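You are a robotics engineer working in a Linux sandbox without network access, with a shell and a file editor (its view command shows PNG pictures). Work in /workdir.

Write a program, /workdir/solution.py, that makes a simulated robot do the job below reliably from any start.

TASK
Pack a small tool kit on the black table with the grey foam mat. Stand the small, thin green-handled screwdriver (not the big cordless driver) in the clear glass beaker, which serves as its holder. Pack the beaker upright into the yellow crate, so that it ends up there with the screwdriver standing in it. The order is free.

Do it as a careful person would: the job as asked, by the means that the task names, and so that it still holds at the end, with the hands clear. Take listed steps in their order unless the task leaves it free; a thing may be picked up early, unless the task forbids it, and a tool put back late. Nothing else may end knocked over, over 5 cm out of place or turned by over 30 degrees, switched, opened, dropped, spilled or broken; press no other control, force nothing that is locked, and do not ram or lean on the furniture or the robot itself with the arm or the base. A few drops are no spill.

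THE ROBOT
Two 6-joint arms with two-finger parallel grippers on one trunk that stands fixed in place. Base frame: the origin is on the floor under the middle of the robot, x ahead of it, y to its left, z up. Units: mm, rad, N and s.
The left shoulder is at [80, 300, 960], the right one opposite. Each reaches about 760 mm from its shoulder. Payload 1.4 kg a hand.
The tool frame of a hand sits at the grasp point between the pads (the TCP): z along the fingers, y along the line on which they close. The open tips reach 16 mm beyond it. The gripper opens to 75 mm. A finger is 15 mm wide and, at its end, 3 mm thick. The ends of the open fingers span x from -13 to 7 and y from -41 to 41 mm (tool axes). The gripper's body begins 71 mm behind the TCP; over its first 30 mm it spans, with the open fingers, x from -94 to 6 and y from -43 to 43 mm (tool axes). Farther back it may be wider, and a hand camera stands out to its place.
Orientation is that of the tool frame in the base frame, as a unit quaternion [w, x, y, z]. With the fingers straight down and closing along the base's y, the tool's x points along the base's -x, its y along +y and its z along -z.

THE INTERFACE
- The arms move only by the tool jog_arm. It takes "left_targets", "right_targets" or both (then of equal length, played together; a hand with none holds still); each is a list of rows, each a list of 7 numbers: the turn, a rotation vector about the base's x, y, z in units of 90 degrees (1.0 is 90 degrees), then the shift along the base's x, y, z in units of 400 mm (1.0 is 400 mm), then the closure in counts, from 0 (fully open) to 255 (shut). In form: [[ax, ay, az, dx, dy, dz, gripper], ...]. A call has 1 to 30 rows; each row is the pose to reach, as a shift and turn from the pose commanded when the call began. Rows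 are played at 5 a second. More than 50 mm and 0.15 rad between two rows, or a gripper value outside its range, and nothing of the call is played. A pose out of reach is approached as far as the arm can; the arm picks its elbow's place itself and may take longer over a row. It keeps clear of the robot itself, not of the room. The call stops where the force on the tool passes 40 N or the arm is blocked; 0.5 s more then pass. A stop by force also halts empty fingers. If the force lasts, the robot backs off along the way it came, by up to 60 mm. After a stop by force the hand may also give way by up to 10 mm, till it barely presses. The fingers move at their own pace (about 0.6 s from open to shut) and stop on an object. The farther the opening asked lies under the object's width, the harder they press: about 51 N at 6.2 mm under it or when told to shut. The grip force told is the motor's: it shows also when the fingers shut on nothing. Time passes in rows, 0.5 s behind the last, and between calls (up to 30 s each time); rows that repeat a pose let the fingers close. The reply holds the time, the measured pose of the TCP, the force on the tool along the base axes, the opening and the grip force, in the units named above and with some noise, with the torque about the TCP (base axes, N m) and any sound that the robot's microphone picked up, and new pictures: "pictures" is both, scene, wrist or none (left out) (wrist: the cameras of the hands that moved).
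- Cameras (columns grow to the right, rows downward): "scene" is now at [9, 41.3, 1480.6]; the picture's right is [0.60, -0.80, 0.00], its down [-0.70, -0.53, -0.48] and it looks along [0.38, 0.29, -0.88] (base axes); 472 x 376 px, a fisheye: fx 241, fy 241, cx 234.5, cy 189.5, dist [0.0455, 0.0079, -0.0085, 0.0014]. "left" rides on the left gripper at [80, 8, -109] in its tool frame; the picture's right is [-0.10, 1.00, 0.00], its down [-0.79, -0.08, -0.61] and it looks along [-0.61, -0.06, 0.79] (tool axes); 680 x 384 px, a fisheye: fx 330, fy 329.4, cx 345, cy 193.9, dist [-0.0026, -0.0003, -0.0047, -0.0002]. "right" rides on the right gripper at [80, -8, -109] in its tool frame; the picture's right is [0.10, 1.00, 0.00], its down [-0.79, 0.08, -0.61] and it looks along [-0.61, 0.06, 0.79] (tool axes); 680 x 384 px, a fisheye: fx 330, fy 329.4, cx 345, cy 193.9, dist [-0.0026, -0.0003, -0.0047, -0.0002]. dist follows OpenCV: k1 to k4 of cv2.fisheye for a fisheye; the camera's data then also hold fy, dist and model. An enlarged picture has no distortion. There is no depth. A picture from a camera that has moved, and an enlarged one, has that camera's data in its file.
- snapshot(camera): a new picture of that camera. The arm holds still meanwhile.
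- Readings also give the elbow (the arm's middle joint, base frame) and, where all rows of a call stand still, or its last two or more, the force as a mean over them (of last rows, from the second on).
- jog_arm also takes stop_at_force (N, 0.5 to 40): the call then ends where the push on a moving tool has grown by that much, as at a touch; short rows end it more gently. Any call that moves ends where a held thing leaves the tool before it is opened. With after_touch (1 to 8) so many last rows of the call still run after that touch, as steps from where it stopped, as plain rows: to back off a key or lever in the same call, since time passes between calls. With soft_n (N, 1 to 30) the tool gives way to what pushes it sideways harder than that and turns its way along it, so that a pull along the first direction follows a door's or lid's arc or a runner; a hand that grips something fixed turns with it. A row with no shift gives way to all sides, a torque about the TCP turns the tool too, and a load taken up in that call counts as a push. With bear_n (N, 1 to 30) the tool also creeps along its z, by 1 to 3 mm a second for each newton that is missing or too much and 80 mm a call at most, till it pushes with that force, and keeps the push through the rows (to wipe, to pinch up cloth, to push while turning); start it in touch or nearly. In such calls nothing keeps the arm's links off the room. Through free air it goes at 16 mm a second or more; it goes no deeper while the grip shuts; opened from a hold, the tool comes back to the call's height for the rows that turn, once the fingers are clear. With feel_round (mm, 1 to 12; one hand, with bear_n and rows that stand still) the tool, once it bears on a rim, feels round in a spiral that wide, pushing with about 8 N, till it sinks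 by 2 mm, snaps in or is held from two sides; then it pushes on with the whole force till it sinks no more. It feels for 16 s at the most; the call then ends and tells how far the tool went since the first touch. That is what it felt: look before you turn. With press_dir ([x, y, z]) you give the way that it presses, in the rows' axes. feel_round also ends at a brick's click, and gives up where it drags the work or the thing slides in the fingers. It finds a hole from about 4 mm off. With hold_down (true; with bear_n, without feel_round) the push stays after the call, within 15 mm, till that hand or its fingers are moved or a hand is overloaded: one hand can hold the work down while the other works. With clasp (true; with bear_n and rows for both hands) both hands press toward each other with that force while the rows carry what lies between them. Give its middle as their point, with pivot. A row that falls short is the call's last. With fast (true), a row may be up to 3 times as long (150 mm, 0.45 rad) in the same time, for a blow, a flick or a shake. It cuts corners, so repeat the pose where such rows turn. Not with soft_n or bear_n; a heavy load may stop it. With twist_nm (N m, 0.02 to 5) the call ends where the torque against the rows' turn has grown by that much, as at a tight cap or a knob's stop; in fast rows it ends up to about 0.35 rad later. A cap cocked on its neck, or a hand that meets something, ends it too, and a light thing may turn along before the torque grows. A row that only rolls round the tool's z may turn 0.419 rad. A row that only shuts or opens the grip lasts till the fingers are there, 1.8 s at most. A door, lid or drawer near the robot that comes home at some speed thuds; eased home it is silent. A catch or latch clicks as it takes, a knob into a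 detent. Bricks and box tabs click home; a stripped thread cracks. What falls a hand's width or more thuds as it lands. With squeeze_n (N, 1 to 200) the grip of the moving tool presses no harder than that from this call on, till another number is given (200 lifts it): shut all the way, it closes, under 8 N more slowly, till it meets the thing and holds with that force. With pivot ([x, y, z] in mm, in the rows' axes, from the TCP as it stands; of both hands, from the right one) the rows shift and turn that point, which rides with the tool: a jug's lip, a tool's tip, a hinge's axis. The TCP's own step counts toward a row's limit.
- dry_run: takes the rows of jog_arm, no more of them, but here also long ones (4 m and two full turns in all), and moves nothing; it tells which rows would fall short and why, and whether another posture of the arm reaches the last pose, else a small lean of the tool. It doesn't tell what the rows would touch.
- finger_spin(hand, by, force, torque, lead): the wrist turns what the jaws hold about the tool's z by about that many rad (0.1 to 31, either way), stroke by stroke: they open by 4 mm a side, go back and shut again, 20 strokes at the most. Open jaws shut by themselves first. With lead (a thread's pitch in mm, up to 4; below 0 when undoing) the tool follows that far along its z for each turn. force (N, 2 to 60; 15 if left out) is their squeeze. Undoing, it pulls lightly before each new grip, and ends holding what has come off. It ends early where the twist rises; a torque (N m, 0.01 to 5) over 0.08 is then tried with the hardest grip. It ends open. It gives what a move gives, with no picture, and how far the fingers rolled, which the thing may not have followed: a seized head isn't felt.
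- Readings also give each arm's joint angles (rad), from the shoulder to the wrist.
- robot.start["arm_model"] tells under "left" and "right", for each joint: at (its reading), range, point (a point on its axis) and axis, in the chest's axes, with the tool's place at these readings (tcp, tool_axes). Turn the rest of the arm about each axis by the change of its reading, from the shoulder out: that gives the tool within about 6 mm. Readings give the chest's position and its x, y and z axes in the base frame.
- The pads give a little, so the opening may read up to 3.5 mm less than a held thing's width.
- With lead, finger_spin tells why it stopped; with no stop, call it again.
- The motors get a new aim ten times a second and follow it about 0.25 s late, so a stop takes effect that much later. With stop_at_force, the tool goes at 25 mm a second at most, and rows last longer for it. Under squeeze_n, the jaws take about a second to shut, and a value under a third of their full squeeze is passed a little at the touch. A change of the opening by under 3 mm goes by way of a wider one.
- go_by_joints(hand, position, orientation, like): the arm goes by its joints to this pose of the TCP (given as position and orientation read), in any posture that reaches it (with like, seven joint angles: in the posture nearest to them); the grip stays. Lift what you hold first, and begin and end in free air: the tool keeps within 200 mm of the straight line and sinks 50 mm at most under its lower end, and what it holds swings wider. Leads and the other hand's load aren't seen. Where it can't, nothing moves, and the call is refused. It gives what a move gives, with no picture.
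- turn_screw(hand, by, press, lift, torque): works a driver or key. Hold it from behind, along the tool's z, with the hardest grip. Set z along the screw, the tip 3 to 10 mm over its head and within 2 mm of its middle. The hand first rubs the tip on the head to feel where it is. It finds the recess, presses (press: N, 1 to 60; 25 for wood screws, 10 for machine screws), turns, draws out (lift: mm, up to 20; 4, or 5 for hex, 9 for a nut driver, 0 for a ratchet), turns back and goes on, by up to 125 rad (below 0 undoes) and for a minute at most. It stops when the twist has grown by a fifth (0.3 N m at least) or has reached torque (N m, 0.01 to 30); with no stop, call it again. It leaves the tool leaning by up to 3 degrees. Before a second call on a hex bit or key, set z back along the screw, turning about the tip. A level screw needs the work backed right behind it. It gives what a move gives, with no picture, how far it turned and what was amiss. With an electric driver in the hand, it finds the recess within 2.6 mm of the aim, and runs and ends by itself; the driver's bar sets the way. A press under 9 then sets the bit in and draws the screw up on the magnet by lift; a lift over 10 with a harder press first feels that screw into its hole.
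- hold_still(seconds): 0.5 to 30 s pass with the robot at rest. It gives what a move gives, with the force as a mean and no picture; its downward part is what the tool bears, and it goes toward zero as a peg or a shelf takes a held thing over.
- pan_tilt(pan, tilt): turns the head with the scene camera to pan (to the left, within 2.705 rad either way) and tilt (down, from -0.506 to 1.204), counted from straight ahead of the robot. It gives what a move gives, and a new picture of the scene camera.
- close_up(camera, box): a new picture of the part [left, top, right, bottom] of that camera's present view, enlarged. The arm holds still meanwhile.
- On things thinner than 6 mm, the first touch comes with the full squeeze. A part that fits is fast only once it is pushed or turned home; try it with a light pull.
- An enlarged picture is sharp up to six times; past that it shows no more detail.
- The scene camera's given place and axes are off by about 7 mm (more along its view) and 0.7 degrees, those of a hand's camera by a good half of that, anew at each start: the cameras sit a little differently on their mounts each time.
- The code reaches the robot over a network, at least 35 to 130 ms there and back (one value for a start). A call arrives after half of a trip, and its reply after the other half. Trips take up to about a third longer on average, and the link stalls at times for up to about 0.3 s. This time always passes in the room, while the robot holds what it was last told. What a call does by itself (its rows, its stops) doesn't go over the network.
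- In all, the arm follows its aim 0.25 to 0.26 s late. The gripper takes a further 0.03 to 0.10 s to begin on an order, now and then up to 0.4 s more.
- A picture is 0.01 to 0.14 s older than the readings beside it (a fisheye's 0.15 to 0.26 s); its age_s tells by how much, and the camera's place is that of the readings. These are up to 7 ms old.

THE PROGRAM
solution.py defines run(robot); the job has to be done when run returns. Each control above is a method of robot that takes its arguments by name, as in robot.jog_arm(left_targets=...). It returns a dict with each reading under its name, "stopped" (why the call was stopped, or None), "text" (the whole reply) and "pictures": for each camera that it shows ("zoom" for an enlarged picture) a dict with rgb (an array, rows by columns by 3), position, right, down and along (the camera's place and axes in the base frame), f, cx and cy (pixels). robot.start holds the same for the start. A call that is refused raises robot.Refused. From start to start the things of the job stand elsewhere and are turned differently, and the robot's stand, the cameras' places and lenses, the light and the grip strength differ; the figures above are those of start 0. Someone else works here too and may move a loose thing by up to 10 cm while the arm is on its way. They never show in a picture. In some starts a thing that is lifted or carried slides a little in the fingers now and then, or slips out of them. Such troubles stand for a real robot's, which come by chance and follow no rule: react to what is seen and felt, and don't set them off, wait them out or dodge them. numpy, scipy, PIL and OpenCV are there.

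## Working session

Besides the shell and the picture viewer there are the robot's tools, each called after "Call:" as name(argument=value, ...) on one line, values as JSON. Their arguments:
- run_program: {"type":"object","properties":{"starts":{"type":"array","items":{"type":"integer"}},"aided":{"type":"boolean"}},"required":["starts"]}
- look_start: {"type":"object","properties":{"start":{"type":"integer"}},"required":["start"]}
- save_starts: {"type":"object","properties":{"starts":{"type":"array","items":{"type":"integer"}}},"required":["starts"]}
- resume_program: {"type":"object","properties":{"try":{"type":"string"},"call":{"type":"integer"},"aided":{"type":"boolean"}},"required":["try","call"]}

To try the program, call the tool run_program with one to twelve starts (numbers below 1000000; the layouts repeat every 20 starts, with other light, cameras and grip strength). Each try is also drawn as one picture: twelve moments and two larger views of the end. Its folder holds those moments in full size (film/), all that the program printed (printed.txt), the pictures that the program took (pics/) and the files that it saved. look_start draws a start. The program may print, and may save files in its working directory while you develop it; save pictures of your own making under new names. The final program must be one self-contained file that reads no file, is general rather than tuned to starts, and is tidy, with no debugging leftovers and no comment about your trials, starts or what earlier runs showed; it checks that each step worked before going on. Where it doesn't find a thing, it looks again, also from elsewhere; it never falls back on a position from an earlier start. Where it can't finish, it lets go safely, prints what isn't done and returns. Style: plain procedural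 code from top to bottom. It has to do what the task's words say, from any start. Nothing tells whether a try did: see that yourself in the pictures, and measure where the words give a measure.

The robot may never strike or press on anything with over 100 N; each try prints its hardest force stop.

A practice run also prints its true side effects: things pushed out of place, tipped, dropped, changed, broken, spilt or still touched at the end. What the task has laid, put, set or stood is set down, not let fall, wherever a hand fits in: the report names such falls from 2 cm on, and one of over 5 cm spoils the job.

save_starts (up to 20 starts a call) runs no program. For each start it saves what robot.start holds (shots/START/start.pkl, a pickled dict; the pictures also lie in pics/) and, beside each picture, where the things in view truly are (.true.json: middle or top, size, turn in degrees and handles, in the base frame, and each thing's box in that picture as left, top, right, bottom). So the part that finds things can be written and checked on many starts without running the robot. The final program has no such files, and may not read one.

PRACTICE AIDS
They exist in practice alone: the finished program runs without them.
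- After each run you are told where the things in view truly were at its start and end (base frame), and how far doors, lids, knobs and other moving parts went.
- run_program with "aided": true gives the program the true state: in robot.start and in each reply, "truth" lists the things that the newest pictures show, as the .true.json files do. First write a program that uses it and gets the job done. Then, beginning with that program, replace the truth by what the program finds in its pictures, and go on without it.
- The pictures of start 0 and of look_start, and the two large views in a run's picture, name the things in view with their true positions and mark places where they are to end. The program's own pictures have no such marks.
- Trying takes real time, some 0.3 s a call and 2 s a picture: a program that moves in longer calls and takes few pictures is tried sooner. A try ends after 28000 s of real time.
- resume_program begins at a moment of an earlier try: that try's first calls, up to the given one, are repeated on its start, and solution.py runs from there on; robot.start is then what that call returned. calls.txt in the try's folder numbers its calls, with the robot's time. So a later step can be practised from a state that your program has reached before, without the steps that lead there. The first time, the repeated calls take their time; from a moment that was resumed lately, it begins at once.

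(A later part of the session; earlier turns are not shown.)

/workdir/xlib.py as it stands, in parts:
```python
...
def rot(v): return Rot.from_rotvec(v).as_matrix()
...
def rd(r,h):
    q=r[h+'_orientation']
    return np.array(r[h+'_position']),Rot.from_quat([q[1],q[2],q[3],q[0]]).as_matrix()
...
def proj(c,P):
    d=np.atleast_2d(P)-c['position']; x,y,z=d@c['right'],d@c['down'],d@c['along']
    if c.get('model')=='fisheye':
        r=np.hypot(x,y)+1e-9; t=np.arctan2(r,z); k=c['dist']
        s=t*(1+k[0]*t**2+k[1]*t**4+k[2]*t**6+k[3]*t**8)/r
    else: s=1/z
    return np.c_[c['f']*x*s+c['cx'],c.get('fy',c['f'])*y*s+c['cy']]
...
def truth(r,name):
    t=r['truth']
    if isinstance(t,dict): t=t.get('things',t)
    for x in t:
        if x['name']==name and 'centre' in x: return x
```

View /workdir/pics/m.png

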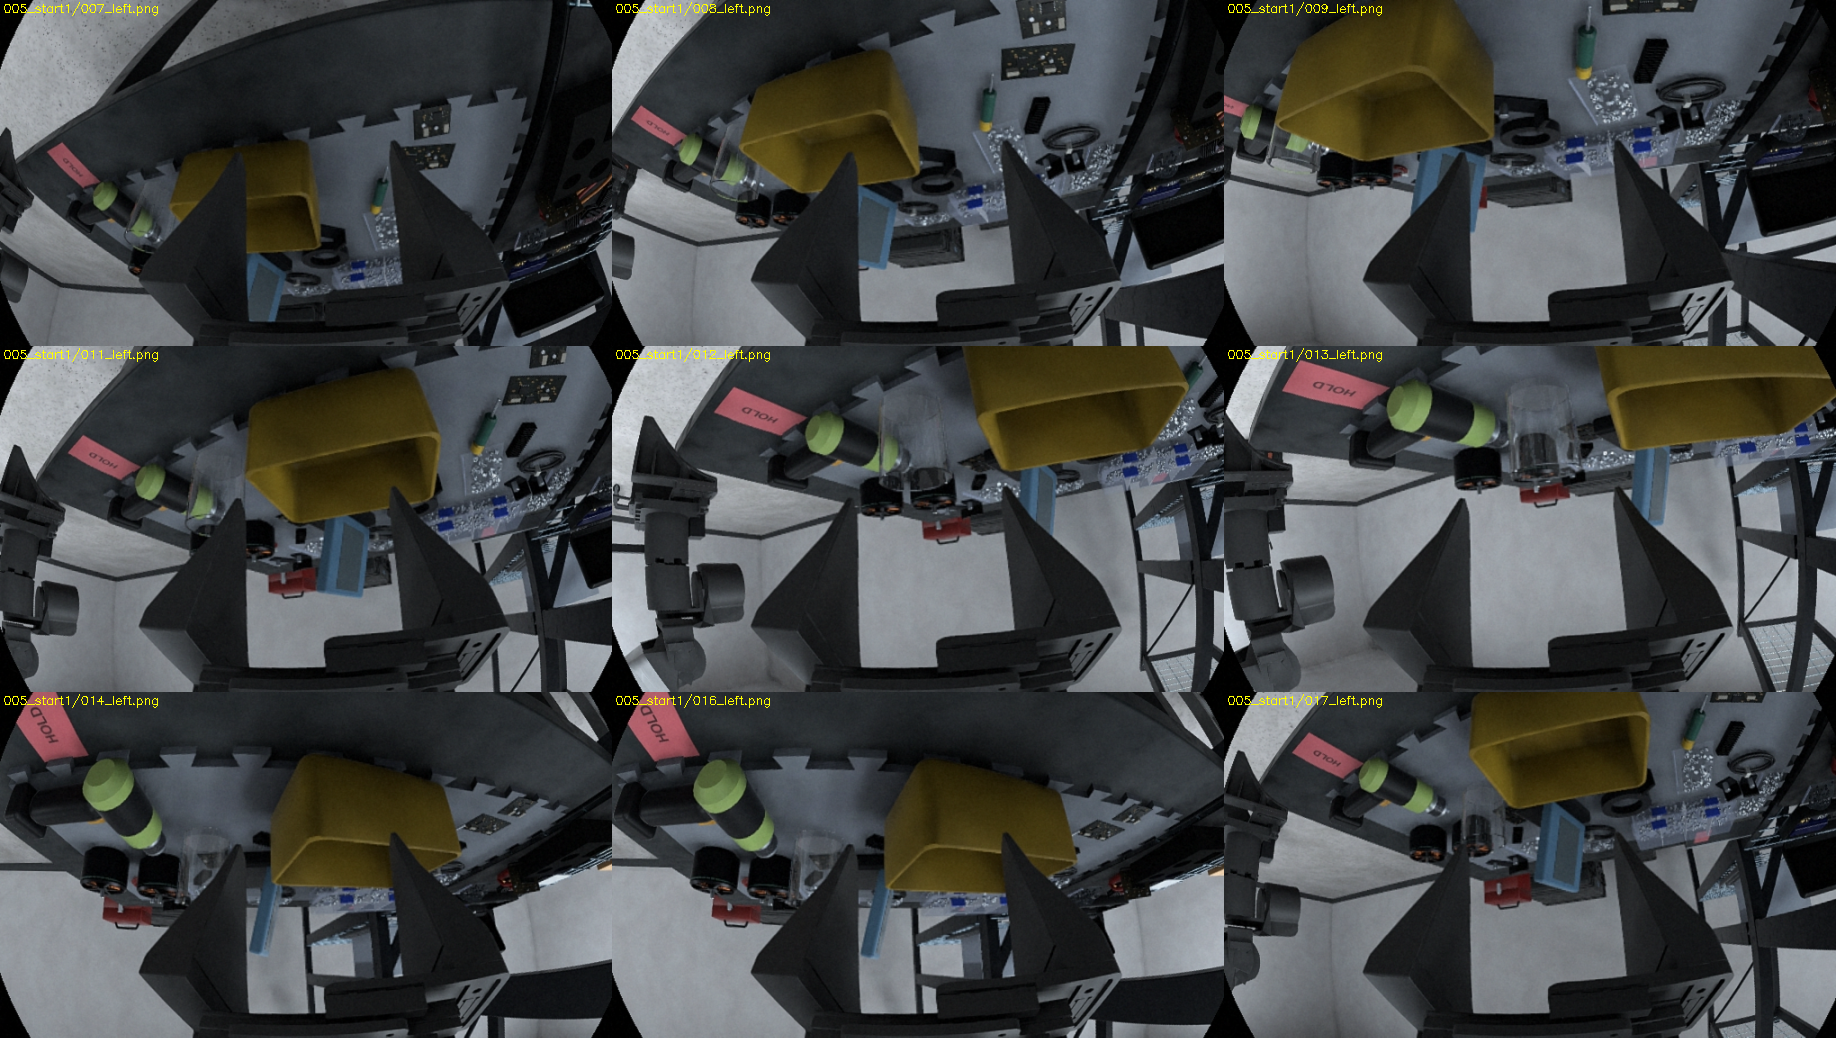

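```bash
cd /workdir; cat > vis.py <<'E'
import numpy as np, cv2, pickle
from scipy.optimize import least_squares
from scipy.ndimage import map_coordinates
from xlib import rot,proj,Rot,rd,truth
def rays(c,uv):
    uv=np.atleast_2d(uv); x=(uv[:,0]-c['cx'])/c['f']; y=(uv[:,1]-c['cy'])/c.get('fy',c['f']); z=np.ones(len(x))
    if c.get('model')=='fisheye':
        r=np.hypot(x,y)+1e-9; t=r.copy(); k=c['dist']
        for _ in range(6): t=r/(1+k[0]*t**2+k[1]*t**4+k[2]*t**6+k[3]*t**8)
        x,y,z=x/r*np.sin(t),y/r*np.sin(t),np.cos(t)
    d=np.outer(x,c['right'])+np.outer(y,c['down'])+np.outer(z,c['along'])
    return d/np.linalg.norm(d,axis=1)[:,None]
def balanced(c):
    im=c['rgb'].astype(np.float32)
    s=im[::3,::3].reshape(-1,3); s=s[(s.min(1)>30)&(s.max(1)<245)]
    ratio=s/s.mean(1,keepdims=True)
    s=ratio[np.abs(ratio-1).max(1)<0.25]
    return im/np.median(s,0)
def yellow(im):
    r,g,b=cv2.split(cv2.GaussianBlur(im,(0,0),0.8))
    return (b<0.55*g)&(g>0.58*r)&(g<0.95*r)&(g-b>12)
def crate_pts(sh):
    a,b,r,a2,b2,r2=sh; P=[]
    for A,B,Rr,z in((a,b,r,70),(a2,b2,r2,0)):
        for k,(sx,sy) in enumerate([(1,1),(-1,1),(-1,-1),(1,-1)]):
            for t in np.linspace(0,np.pi/2,5)+k*np.pi/2: P.append([sx*(A-Rr)+Rr*np.cos(t),sy*(B-Rr)+Rr*np.sin(t),z])
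    return np.array(P)
def outline(c,hand=None):
    im=balanced(c); m=yellow(im).astype(np.uint8)
    m=cv2.morphologyEx(m,cv2.MORPH_OPEN,np.ones((3,3)))
    n,lab,st,_=cv2.connectedComponentsWithStats(m)
    if n<2: return None
    big=st[1:,4].max(); m=np.isin(lab,1+np.nonzero(st[1:,4]>0.15*big)[0]).astype(np.uint8)
    pts=np.vstack([k[:,0] for k in cv2.findContours(m,cv2.RETR_EXTERNAL,cv2.CHAIN_APPROX_NONE)[0]])[::2].astype(float)
    h,w=m.shape; pts=pts[(pts[:,0]>5)&(pts[:,1]>5)&(pts[:,0]<w-6)&(pts[:,1]<h-6)]
    if hand is not None: pts=pts[~hand[pts[:,1].astype(int),pts[:,0].astype(int)]]
    gy,gx=np.gradient(cv2.GaussianBlur(m.astype(np.float32),(0,0),2.5)); i=pts.astype(int)
    nr=-np.c_[gx[i[:,1],i[:,0]],gy[i[:,1],i[:,0]]]; nr/=np.linalg.norm(nr,axis=1)[:,None]+1e-9
    Y=cv2.GaussianBlur((im[...,0]+im[...,1])/2-im[...,2],(0,0),0.6)
    s=np.arange(-3.5,3.6,0.5); q=pts[:,None]+s[None,:,None]*nr[:,None]
    v=map_coordinates(Y,[q[...,1],q[...,0]],order=1,mode='nearest')
    dv=np.maximum(v[:,:-1]-v[:,1:],0)**2
    off=(dv*(s[:-1]+.25)).sum(1)/(dv.sum(1)+1e-9)
    return pts+off[:,None]*nr
def hull_gap(eye,P,d):
    v=P-eye; v/=np.linalg.norm(v,axis=1)[:,None]
    m=v.mean(0); m/=np.linalg.norm(m); e1=np.cross(m,[0.3,0.5,0.81]); e1/=np.linalg.norm(e1); e2=np.cross(m,e1)
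    k=cv2.convexHull((np.c_[v@e1,v@e2]/(v@m)[:,None]).astype(np.float32),returnPoints=False)[:,0]
    n=np.cross(v[k],np.roll(v[k],-1,0)); n/=np.linalg.norm(n,axis=1)[:,None]+1e-12
    n*=-np.sign(n@m)[:,None]
    return (d@n.T).max(1)
def handmask(side='left'):
    m=np.zeros((384,680),np.uint8)
    cv2.fillPoly(m,[np.array([[256,150],[272,170],[275,384],[130,384],[130,295],[205,215]]),np.array([[428,135],[445,150],[575,300],[575,384],[425,384]]),np.array([[130,384],[200,320],[575,290],[575,384]])],1)
    return cv2.dilate(m,np.ones((13,13)))>0
E
cat > f1.py <<'E'
from vis import *
import glob
np.set_printoptions(precision=2,suppress=True,linewidth=200)
D=[]
for f in sorted(glob.glob('runs/005_*/log.pkl')):
    L=pickle.load(open(f,'rb')); cr=truth(L[0][1],'yellow crate')
    for t,r in L:
        if t=='view':
            c=r['pictures']['left']; o=outline(c,handmask())
            D.append(dict(f=f,r=r,c=c,o=o,d=rays(c,o),cr=cr,start=L[0][1]))
def res(e,sh,k):
    P=crate_pts(sh)@rot([0,0,np.radians(k['cr']['yaw'])]).T+[k['cr']['centre'][0],k['cr']['centre'][1],888]
    return hull_gap(k['c']['position']+e[:3],P,k['d']@rot(np.radians(e[3:])).T)*330
sh=np.array([55,70,8,51,66,8.])
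for k in D: k['e']=np.zeros(6)
for it in range(3):
    for k in D:
        for sc in ([6,2,0.7] if it==0 else [0.7]):
            k['e']=least_squares(lambda e:np.r_[res(e,sh,k),e/[15,15,15,4,4,4]*0.7],k['e'],loss='cauchy',f_scale=sc,x_scale=[3,3,3,1,1,1]).x
    # joint step with shape, poses marginalised
    H=np.zeros((4,4)); g=np.zeros(4)
    for k in D:
        r0=res(k['e'],sh,k); w=1/(1+(r0/0.7)**2)
        Je=np.array([(res(k['e']+1e-3*np.eye(6)[i],sh,k)-r0)/1e-3 for i in range(6)]).T
        Js=np.array([(res(k['e'],sh+1e-3*np.eye(6)[i],k)-r0)/1e-3 for i in range(2,6)]).T
        A=Je.T@(w[:,None]*Je)+1e-3*np.eye(6); B=Je.T@(w[:,None]*Js)
        H+=Js.T@(w[:,None]*Js)-B.T@np.linalg.solve(A,B); g+=Js.T@(w*r0)-B.T@np.linalg.solve(A,Je.T@(w*r0))
    sh[2:]-=1.3*np.linalg.solve(H,g); print(sh)
for k in D:
    k['e']=least_squares(lambda e:np.r_[res(e,sh,k),e/[15,15,15,4,4,4]*0.7],k['e'],loss='cauchy',f_scale=.7,x_scale=[3,3,3,1,1,1]).x
    r0=res(k['e'],sh,k); p,R=rd(k['r'],'left'); c=k['c']['position']; Q=rot(np.radians(k['e'][3:]))
    k['tcp']=c+k['e'][:3]+Q@(p-c)-p
    print(k['f'][9:16],p.round(),'cam',k['e'],'tcp',k['tcp'].round(1),'n',len(r0),'in %.2f med %.2f'%((abs(r0)<1).mean(),np.median(abs(r0))))
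pickle.dump((D,sh),open('f1.pkl','wb'))
E
time python3 f1.py
```

```text
[55.   70.    6.67 52.53 67.33  6.65]
[55.   70.    6.44 53.21 67.9   4.41]
[55.   70.    7.55 52.87 67.65  1.74]
start1/ [ 467.  188. 1023.] cam [-9.05 -3.49 -1.8   1.75  2.11  0.43] tcp [-12.1  -0.1  -6.2] n 159 in 0.95 med 0.22
start1/ [ 537.  195. 1032.] cam [-5.99  0.67 -0.05  1.64  3.47 -0.47] tcp [-9.9  1.4 -8.1] n 231 in 0.84 med 0.24
start1/ [ 599.  202. 1017.] cam [-2.5   3.03 -4.97  1.01  3.31 -1.15] tcp [ -5.2   1.1 -12.9] n 263 in 0.84 med 0.23
start1/ [ 511.   87. 1027.] cam [-4.61  5.93 -5.35  2.02  2.56 -0.86] tcp [ -7.6   6.  -12.3] n 276 in 0.96 med 0.19
start1/ [ 508.   -2. 1031.] cam [-2.91  9.65 -7.96  2.54  2.46 -1.23] tcp [ -5.5   8.4 -15.8] n 191 in 0.91 med 0.19
start1/ [ 537.  -21. 1022.] cam [-29.73  26.11 -20.78   1.55  -1.59  -4.55] tcp [-35.1  17.  -19.4] n 204 in 0.63 med 0.40
start1/ [ 510.    5. 1025.] cam [-11.51  12.86 -30.87   5.58   5.37  -1.13] tcp [-14.8  14.4 -40. ] n 252 in 0.89 med 0.24
start1/ [ 512.    3. 1008.] cam [-12.56  14.78 -22.11   4.15   3.8   -1.48] tcp [-14.6  14.6 -28.3] n 256 in 0.83 med 0.26
start1/ [ 504.   89. 1046.] cam [-0.01  1.89 11.93 -0.21 -2.29 -1.07] tcp [ 0.7 -0.5 16.8] n 184 in 0.98 med 0.16
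start1/ [ 537.  198. 1030.] cam [-6.09  0.76  0.54  1.61  2.97 -0.42] tcp [-9.3  1.5 -6.6] n 231 in 0.82 med 0.22
start13 [ 458.  247. 1022.] cam [-4.72 -4.12 -1.24  1.33 -0.08  0.85] tcp [-4.3 -0.6 -1.6] n 176 in 0.76 med 0.47
start13 [ 530.  257. 1031.] cam [ 0.77 -1.3   2.55  0.6   0.86  0.09] tcp [-0.  -0.5  0.4] n 233 in 0.85 med 0.44
start13 [ 594.  260. 1020.] cam [-0.3  -0.64  1.51  0.4   0.51  0.62] tcp [-0.1  0.9  0.1] n 319 in 0.65 med 0.62
start13 [ 504.  147. 1030.] cam [-0.99 -1.92 -3.7   0.24 -0.29  0.31] tcp [-0.5 -1.1 -3.3] n 246 in 0.93 med 0.32
start13 [ 499.   59. 1029.] cam [ 0.63 -2.78 -2.69  0.87 -0.04  0.32] tcp [ 1.  -1.8 -3.7] n 177 in 0.95 med 0.27
start13 [ 531.   38. 1025.] cam [ 1.72 -1.16 -2.95  0.85 -0.23 -0.04] tcp [ 1.7 -1.2 -3.4] n 161 in 0.89 med 0.22
start13 [ 486.   77. 1012.] cam [-11.67   9.79  -7.81   0.41  -1.26  -2.89] tcp [-7.2  4.8 -5. ] n 188 in 0.76 med 0.41
start13 [ 486.   78. 1011.] cam [-7.05  5.92 -4.16  0.33 -0.42 -1.92] tcp [-4.4  2.7 -3. ] n 185 in 0.82 med 0.43
start13 [ 502.  147. 1032.] cam [-1.46 -4.26 -4.57  0.36  0.    0.39] tcp [-1.1 -3.2 -4.9] n 251 in 0.82 med 0.38
start13 [ 530.  258. 1039.] cam [1.18 0.9  0.47 0.33 0.49 0.04] tcp [ 0.8  1.3 -0.8] n 232 in 0.88 med 0.34
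start18 [ 219.  450. 1023.] cam [ -4.54 -13.95   1.02   0.83   0.86   0.78] tcp [ -6.3 -11.4   0. ] n 164 in 0.93 med 0.26
start18 [ 260.  503. 1029.] cam [-6.73 -7.41  1.65 -0.03  0.96 -0.18] tcp [-7.6 -7.8 -0.4] n 224 in 0.83 med 0.28
start18 [ 302.  553. 1019.] cam [-5.77 -4.64 -0.67 -0.35  0.91 -0.33] tcp [-6.1 -5.6 -2.9] n 300 in 0.71 med 0.32
start18 [ 319.  407. 1032.] cam [-7.02 -6.07  0.11  0.42  0.66  0.05] tcp [-7.6 -5.6 -1.2] n 234 in 0.98 med 0.12
start18 [ 382.  342. 1037.] cam [-5.88 -5.06 -0.96  0.77  0.59  0.4 ] tcp [-6.1 -3.9 -2.3] n 153 in 0.96 med 0.23
start18 [ 417.  350. 1011.] cam [ 34.83 183.34 118.31 -45.25  30.03 -27.17] tcp [  3.  100.5  79.7] n 155 in 0.82 med 0.25
start18 [ 346.  349. 1016.] cam [-3.27 -6.2   1.11  0.69  0.38 -1.05] tcp [-1.5 -5.9  2.4] n 174 in 0.96 med 0.30
start18 [ 363.  323. 1014.] cam [ 131.95 -119.09  176.7     0.77   17.13    1.81] tcp [  97.7 -118.5  185.5] n 192 in 0.31 med 4.22
start18 [ 317.  407. 1036.] cam [-7.02 -7.07 -0.12  0.61  0.65 -0.04] tcp [-7.5 -6.7 -1.3] n 232 in 0.97 med 0.17
start18 [ 261.  505. 1030.] cam [-6.64 -7.06  1.   -0.02  0.91 -0.18] tcp [-7.4 -7.5 -0.9] n 226 in 0.84 med 0.27
start2/ [ 477.  212. 1025.] cam [ -9.18 -11.42   5.2    1.89  -2.96   0.14] tcp [-4.8 -8.4  9.7] n 190 in 0.81 med 0.35
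start2/ [ 551.  218. 1033.] cam [-6.11 -6.3   8.52  1.4  -2.73 -0.36] tcp [-3.9 -5.8 13.2] n 233 in 0.87 med 0.29
start2/ [ 611.  225. 1015.] cam [-12.23  -9.39   9.67   1.96  -2.62   1.28] tcp [-10.1  -5.7  13.9] n 232 in 0.90 med 0.27
start2/ [ 521.  110. 1024.] cam [-8.38 -8.87  3.4   1.07 -3.49 -0.21] tcp [-5.9 -8.5  9.5] n 229 in 0.94 med 0.32
start2/ [ 519.   20. 1038.] cam [-9.6  -9.69  4.3   0.8  -3.88 -0.12] tcp [-8.6 -9.7 11.1] n 134 in 0.96 med 0.24
start2/ [ 550.    1. 1022.] cam [-6.82 -6.98  7.16  0.53 -3.01 -0.3 ] tcp [-7.2 -7.6 12.8] n 137 in 0.91 med 0.23
start2/ [ 520.   29. 1014.] cam [-5.48 -9.21  9.33 -0.02 -3.8  -0.79] tcp [ -2.6 -11.   17.7] n 246 in 0.82 med 0.34
start2/ [ 519.   31. 1014.] cam [-7.39 -8.15  3.3   0.78 -2.91 -0.89] tcp [-4.9 -9.6 10.1] n 247 in 0.85 med 0.32
start2/ [ 522.  108. 1032.] cam [ -8.63 -10.81   4.78   1.14  -3.33  -0.34] tcp [ -6.5 -10.7  10.6] n 215 in 0.93 med 0.24
start2/ [ 548.  221. 1037.] cam [-7.09 -6.79  8.01  1.61 -2.68  0.01] tcp [-4.7 -5.3 12.4] n 235 in 0.89 med 0.28
start4/ [ 478.  211. 1026.] cam [-9.71  1.18  0.72 -0.03 -1.47  1.75] tcp [-6.9  4.3  3.4] n 188 in 0.84 med 0.33
start4/ [ 549.  219. 1030.] cam [-7.71  4.74  2.46 -0.77 -1.79  0.94] tcp [-5.4  6.   6.7] n 234 in 0.92 med 0.22
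start4/ [ 612.  224. 1020.] cam [-8.15  3.59  1.56 -0.44 -1.21  1.5 ] tcp [-6.5  6.7  4.5] n 233 in 0.95 med 0.24
start4/ [ 523.  110. 1026.] cam [-7.77  1.49 -4.37 -0.81 -1.77  1.07] tcp [-5.5  3.1 -0. ] n 249 in 0.94 med 0.26
start4/ [ 518.   21. 1034.] cam [-5.94  2.4  -3.4  -0.77 -1.17  0.42] tcp [-5.   3.  -0.2] n 171 in 0.96 med 0.16
start4/ [ 550.    1. 1024.] cam [-3.31  3.38 -3.53 -0.72 -1.17  0.27] tcp [-3.   4.  -0.3] n 160 in 0.89 med 0.14
start4/ [ 520.   30. 1009.] cam [-6.58 -3.09  2.38 -1.53 -2.98  0.99] tcp [-5.1 -2.   7.9] n 258 in 0.78 med 0.29
start4/ [ 519.   31. 1015.] cam [-7.64 -2.57 -5.08 -0.46 -1.42  1.09] tcp [-7.4 -0.5 -2.3] n 261 in 0.75 med 0.26
start4/ [ 521.  107. 1030.] cam [-8.26  0.76 -4.12 -0.74 -1.82  0.88] tcp [-6.1  2.   0.3] n 241 in 0.98 med 0.22
start4/ [ 548.  222. 1036.] cam [-7.61  4.7  -0.2  -0.54 -1.48  1.27] tcp [-5.4  6.8  3.2] n 231 in 0.94 med 0.19
start9/ [ 478.  264. 1025.] cam [-2.27 -3.11  8.17  3.83  4.15 -1.64] tcp [-9.4  0.  -0.5] n 143 in 0.87 med 0.32
start9/ [ 549.  266. 1030.] cam [-2.03 -2.44  3.09  3.67  3.95 -1.45] tcp [-7.3 -1.4 -7.4] n 226 in 0.90 med 0.29
start9/ [ 614.  274. 1017.] cam [-9.28 -7.24  4.23  4.27  3.59  0.9 ] tcp [-10.6  -2.9  -6.7] n 256 in 0.82 med 0.30
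start9/ [ 522.  160. 1031.] cam [-2.23  1.15 -2.2   4.19  2.36 -1.21] tcp [ -5.3   2.3 -10.7] n 274 in 0.92 med 0.23
start9/ [ 517.   72. 1026.] cam [-0.74  2.52 -3.39  4.99  1.99 -0.84] tcp [ -2.8   3.4 -13.3] n 189 in 0.93 med 0.24
start9/ [ 549.   50. 1024.] cam [ 2.23  3.82 -4.89  5.38  2.03 -0.66] tcp [  1.3   3.  -15.2] n 174 in 0.91 med 0.16
start9/ [ 538.   70. 1029.] cam [-16.85   9.15 -23.53   7.41   6.89  -2.36] tcp [-20.1  10.5 -29.8] n 243 in 0.84 med 0.26
start9/ [ 531.   76. 1003.] cam [ -8.53   3.96 -15.16   5.16   2.71  -2.37] tcp [ -8.5   3.9 -15.1] n 245 in 0.86 med 0.26
start9/ [ 499.  173. 1048.] cam [-1.31 -0.44  2.96  3.88  0.73 -1.41] tcp [-3.1  0.2 -1.5] n 245 in 0.93 med 0.33
start9/ [ 548.  271. 1033.] cam [-2.16 -1.11  2.55  3.46  3.91 -1.35] tcp [-7.1 -0.3 -7.7] n 221 in 0.90 med 0.23
real	0m10.604s
user	0m9.734s
sys	0m0.536s
```

```bash
cd /workdir; cat > f2.py <<'E'
from vis import *
import glob
D=[]
for f in sorted(glob.glob('runs/005_*/log.pkl')):
    L=pickle.load(open(f,'rb')); cr=truth(L[0][1],'yellow crate')
    for t,r in L:
        if t=='crate':
            c=r['pictures']['zoom']; o=outline(c); D.append(dict(f=f,c=c,o=o,d=rays(c,o),cr=cr))
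def model(sh,k): return crate_pts(sh)@rot([0,0,np.radians(k['cr']['yaw'])]).T+[k['cr']['centre'][0],k['cr']['centre'][1],888]
def res(e,sh,k): return hull_gap(k['c']['position']+e[:3],model(sh,k),k['d']@rot(np.radians(e[3:])).T)*k['c']['f']
out=[]
sh=np.array([55,70,7,53,68,5.])
for k in D:
    e=np.zeros(6)
    for sc in (20,3,.7): e=least_squares(lambda e:np.r_[res(e,sh,k),e/[7,7,7,.7,.7,.7]*2],e,loss='cauchy',f_scale=sc,x_scale=[3,3,3,.2,.2,.2]).x
    r0=res(e,sh,k); print(k['f'],e,np.median(abs(r0)))
    c=dict(k['c']); Q=rot(np.radians(e[3:])); c['position']=c['position']+e[:3]
    for a in('right','down','along'): c[a]=Q@c[a]
    S=3.5;im=cv2.resize(c['rgb'][:,:,::-1],None,fx=S,fy=S,interpolation=cv2.INTER_CUBIC)
    uv=(proj(c,model(sh,k))+.5)*S-.5
    for P in(uv[:20],uv[20:]): cv2.polylines(im,[P.round().astype(np.int32)],True,(255,0,255),1)
    for p in (k['o']+.5)*S-.5: cv2.circle(im,tuple(p.round().astype(int)),1,(0,255,0))
    out.append(im[350:1300,300:1350])
cv2.imwrite('pics/m.png',np.hstack([out[0],out[2]]))
E
python3 f2.py
```

```text
runs/005_start1/log.pkl [-21.51  25.26  -9.48  -1.24  -1.95  -1.2 ] 0.21234236131193313
runs/005_start13/log.pkl [-37.6   11.62 -30.71  -0.59  -4.71  -0.68] 0.25503213525024887
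runs/005_start18/log.pkl [-40.27  -9.88 -31.18   1.8   -2.54  -0.76] 0.267235764952542
runs/005_start2/log.pkl [-47.79   3.97 -35.46   0.19  -4.45   0.3 ] 0.2931239255450378
runs/005_start4/log.pkl [-34.04  -2.73 -30.03   0.1   -3.09  -0.12] 0.281033979276076
runs/005_start9/log.pkl [-45.44  10.33  -8.99   0.02  -2.44  -0.89] 0.2203603955282586
```

View /workdir/pics/m.png

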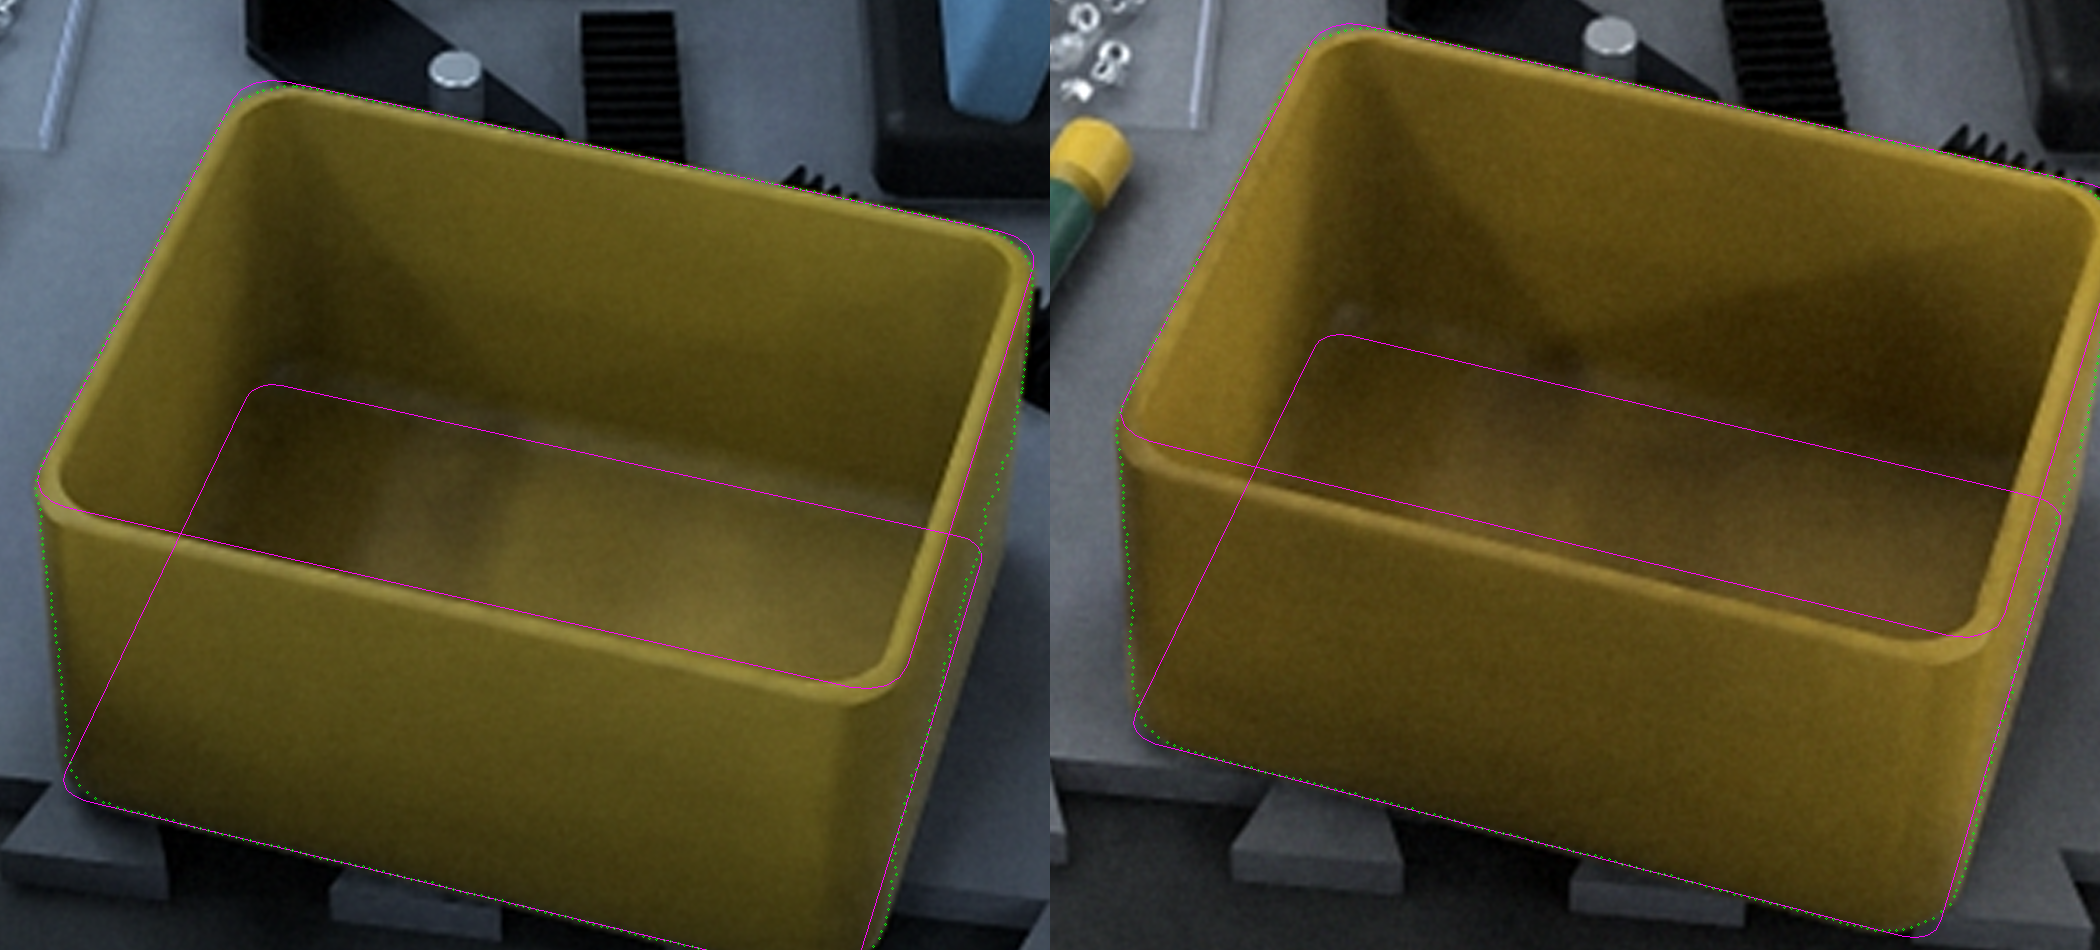

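```bash
cd /workdir; python3 - <<'E'
s=open('vis.py').read()
s=s.replace("""    return (b<0.55*g)&(g>0.58*r)&(g<0.95*r)&(g-b>12)""","""    hue=(g>0.58*r)&(g<1.0*r)
    core=hue&(b<0.5*g)&(g-b>12); loose=hue&(b<0.84*g)&(g-b>7)
    return loose&(cv2.dilate(core.astype(np.uint8),np.ones((25,25)))>0)""")
open('vis.py','w').write(s)
s=open('f2.py').read()
s=s.replace("sh=np.array([55,70,7,53,68,5.])","""sh=np.array([55,70,10,55,70,10.])
def full(x):
    s=np.r_[55,70,x[0],55-x[1],70-x[1],x[2]]
    return np.concatenate([np.r_[res(x[3+6*i:9+6*i],s,k),x[3+6*i:9+6*i]/[7,7,7,.7,.7,.7]*4] for i,k in enumerate(D)])
x=np.r_[10,0,10,np.zeros(36)]
for sc in (20,3,.7): x=least_squares(full,x,loss='soft_l1',f_scale=sc).x
print(x[:3]); sh=np.r_[55,70,x[0],55-x[1],70-x[1],x[2]]
""").replace("[7,7,7,.7,.7,.7]*2],e,loss='cauchy'","[7,7,7,.7,.7,.7]*4],e,loss='soft_l1'").replace("S=3.5","S=2.5").replace("350:1300,300:1350","200:1000,200:1000")
open('f2.py','w').write(s)
E
python3 f2.py
```

```text
[ 5.    7.77 -7.93]
runs/005_start1/log.pkl [-34.84   1.8  -17.16  -0.01  -2.92  -0.09] 0.2735914768463292
runs/005_start13/log.pkl [-42.18   0.16 -23.82  -0.15  -4.53  -0.17] 0.2339042559597022
runs/005_start18/log.pkl [-35.29 -24.97 -25.55   2.29  -2.04  -0.07] 0.2645142733304971
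runs/005_start2/log.pkl [-51.92   1.12 -24.3    0.18  -4.03   0.42] 0.21195273519532487
runs/005_start4/log.pkl [-44.44  -3.48 -31.75   0.07  -3.62  -0.12] 0.22927918086635385
runs/005_start9/log.pkl [-56.19  -2.98 -15.08   0.61  -3.18  -0.28] 0.24144603486798494
```

View /workdir/pics/m.png

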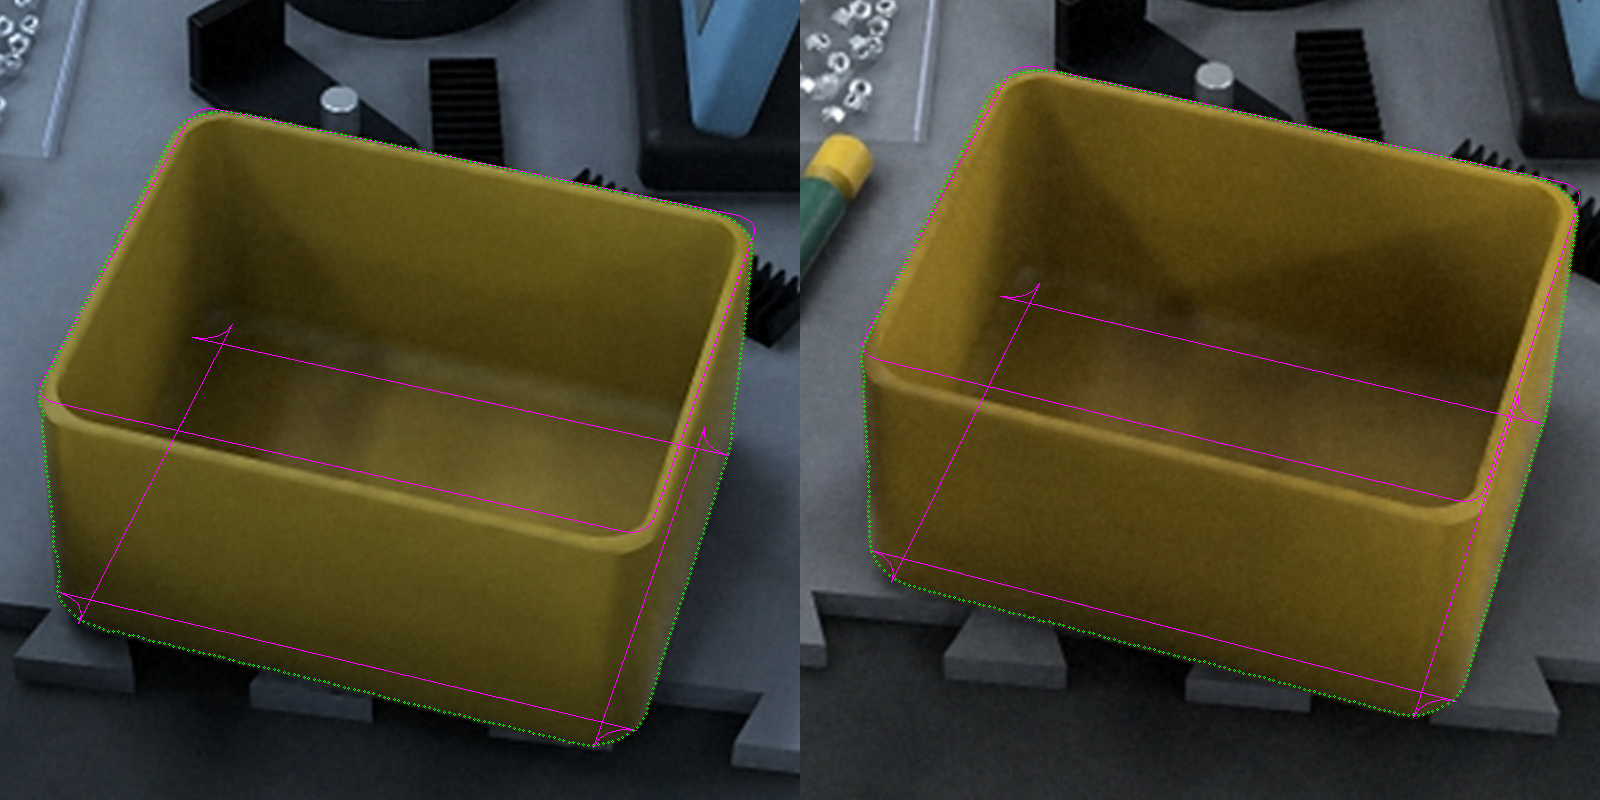

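```bash
cd /workdir; cat >> vis.py <<'E'
def crate_pts(sh):
    a,b,r,taper,bot,h,top=sh; P=[]
    for inset,z in ((top,h),(0,h-top),(taper,bot),(taper+0.3*bot,0.3*bot),(taper+bot,0)):
        for k,(sx,sy) in enumerate([(1,1),(-1,1),(-1,-1),(1,-1)]):
            for t in np.linspace(0,np.pi/2,5)+k*np.pi/2: P.append([sx*(a-r)+(r-inset)*np.cos(t),sy*(b-r)+(r-inset)*np.sin(t),z])
    return np.array(P)
E
cat > f3.py <<'E'
from vis import *
import glob
from scipy.sparse import lil_matrix
D=[]
for f in sorted(glob.glob('runs/005_*/log.pkl')):
    L=pickle.load(open(f,'rb')); cr=truth(L[0][1],'yellow crate'); i=0
    for t,r in L:
        if t=='crate':
            c=r['pictures']['zoom']; o=outline(c); D.append(dict(f=f,c=c,o=o,d=rays(c,o),cr=cr,s=np.array([7,7,7,.7,.7,.7])/8))
        if t=='view':
            i+=1
            if i in(2,3,4):
                c=r['pictures']['left']; o=outline(c,handmask()); D.append(dict(f=f,c=c,o=o,d=rays(c,o),cr=cr,s=np.array([10,10,10,3,3,3])))
def model(sh,k): return crate_pts(sh)@rot([0,0,np.radians(k['cr']['yaw'])]).T+[k['cr']['centre'][0],k['cr']['centre'][1],888]
def res(e,sh,k): return np.r_[hull_gap(k['c']['position']+e[:3],model(sh,k),k['d']@rot(np.radians(e[3:])).T)*k['c']['f'],e/k['s']*0.3]
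def full(x): return np.concatenate([res(x[7+6*i:13+6*i],x[:7],k) for i,k in enumerate(D)])
x=np.r_[55,70,10,0,3,70,1,np.zeros(6*len(D))]
for i,k in enumerate(D):
    for sc in(10,2): x[7+6*i:13+6*i]=least_squares(lambda e:res(e,x[:7],k),x[7+6*i:13+6*i],loss='soft_l1',f_scale=sc).x
n=np.cumsum([0]+[len(k['d'])+6 for k in D]); Sp=lil_matrix((n[-1],len(x)),dtype=int); Sp[:,:7]=1
for i in range(len(D)): Sp[n[i]:n[i+1],7+6*i:13+6*i]=1
def jac(x):
    r0=full(x); J=np.zeros((len(r0),len(x)))
    for j in range(7): y=x.copy(); y[j]+=1e-3; J[:,j]=(full(y)-r0)/1e-3
    for j in range(6):
        y=x.copy(); y[7+j::6]+=1e-3; d=(full(y)-r0)/1e-3
        for i in range(len(D)): J[n[i]:n[i+1],7+6*i+j]=d[n[i]:n[i+1]]
    return J
x=least_squares(full,x,jac=jac,loss='soft_l1',f_scale=.5,max_nfev=40).x
print(x[:7])
for i,k in enumerate(D): print(k['f'][9:16],x[7+6*i:13+6*i],np.median(abs(res(x[7+6*i:13+6*i],x[:7],k))).round(2))
out=[]
for i in (0,3):
    k=D[i]; e=x[7+6*i:13+6*i]
    c=dict(k['c']); Q=rot(np.radians(e[3:])); c['position']=c['position']+e[:3]
    for a in('right','down','along'): c[a]=Q@c[a]
    S=2.5;im=cv2.resize(c['rgb'][:,:,::-1],None,fx=S,fy=S,interpolation=cv2.INTER_CUBIC)
    uv=(proj(c,model(x[:7],k))+.5)*S-.5
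    for P in(uv[20:40],uv[40:60]): cv2.polylines(im,[P.round().astype(np.int32)],True,(255,0,255),1)
    for p in (k['o']+.5)*S-.5: cv2.circle(im,tuple(p.round().astype(int)),1,(0,255,0))
    out.append(im[200:1000,200:1000] if i==0 else im[:800,:900])
cv2.imwrite('pics/m.png',np.hstack(out))
E
time python3 f3.py
```

```text
[55.26 70.08 12.46  0.26  3.55 67.74  1.21]
start1/ [ 3.59  4.61 -1.23  0.04 -0.17 -0.31] 0.13
start1/ [-1.52  1.4  -4.38  1.3   3.69 -0.87] 0.15
start1/ [-1.27  0.11 -7.61  1.15  3.47 -0.91] 0.13
start1/ [ 0.05  5.62 -6.96  2.02  3.13 -0.93] 0.13
start13 [ 0.51  6.18  0.69 -0.43 -1.17 -0.31] 0.09
start13 [ 4.1  -1.76 -3.64  0.23  0.69 -0.14] 0.2
start13 [ 5.26 -1.27 -3.16  0.16  0.7  -0.23] 0.24
start13 [ 4.27 -1.88 -4.47  0.37  0.47  0.22] 0.18
start18 [-3.4   2.81 -3.28  0.28  0.56 -0.23] 0.09
start18 [-2.6  -5.38 -2.56 -0.31  1.03 -0.35] 0.19
start18 [-1.67 -4.71 -4.09 -0.52  1.11 -0.43] 0.22
start18 [-2.98 -3.62 -1.77  0.12  1.13  0.08] 0.11
start2/ [-5.43  6.65  7.61 -0.08 -0.22  0.24] 0.12
start2/ [-2.84 -7.91  3.76  1.31 -2.68 -0.41] 0.15
start2/ [-6.81 -9.43  5.34  1.7  -2.41  0.45] 0.21
start2/ [-3.19 -7.91  1.67  0.97 -2.9  -0.44] 0.19
start4/ [ 0.5   0.52 -1.45 -0.12  0.09 -0.23] 0.13
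start4/ [-4.12  3.81 -2.11 -0.92 -1.72  0.75] 0.12
start4/ [-4.37  2.28 -2.11 -0.49 -1.05  1.03] 0.17
start4/ [-3.1   2.4  -5.54 -0.81 -1.14  0.84] 0.15
start9/ [-14.31   0.22   8.74   0.5   -0.03  -0.31] 0.11
start9/ [ 0.8  -2.65 -3.18  3.29  3.71 -1.67] 0.13
start9/ [-1.85 -5.68 -0.81  3.82  3.85 -0.53] 0.18
start9/ [ 2.21  1.63 -3.99  4.19  2.89 -1.36] 0.11
real	0m6.241s
user	0m7.764s
sys	0m0.231s
```

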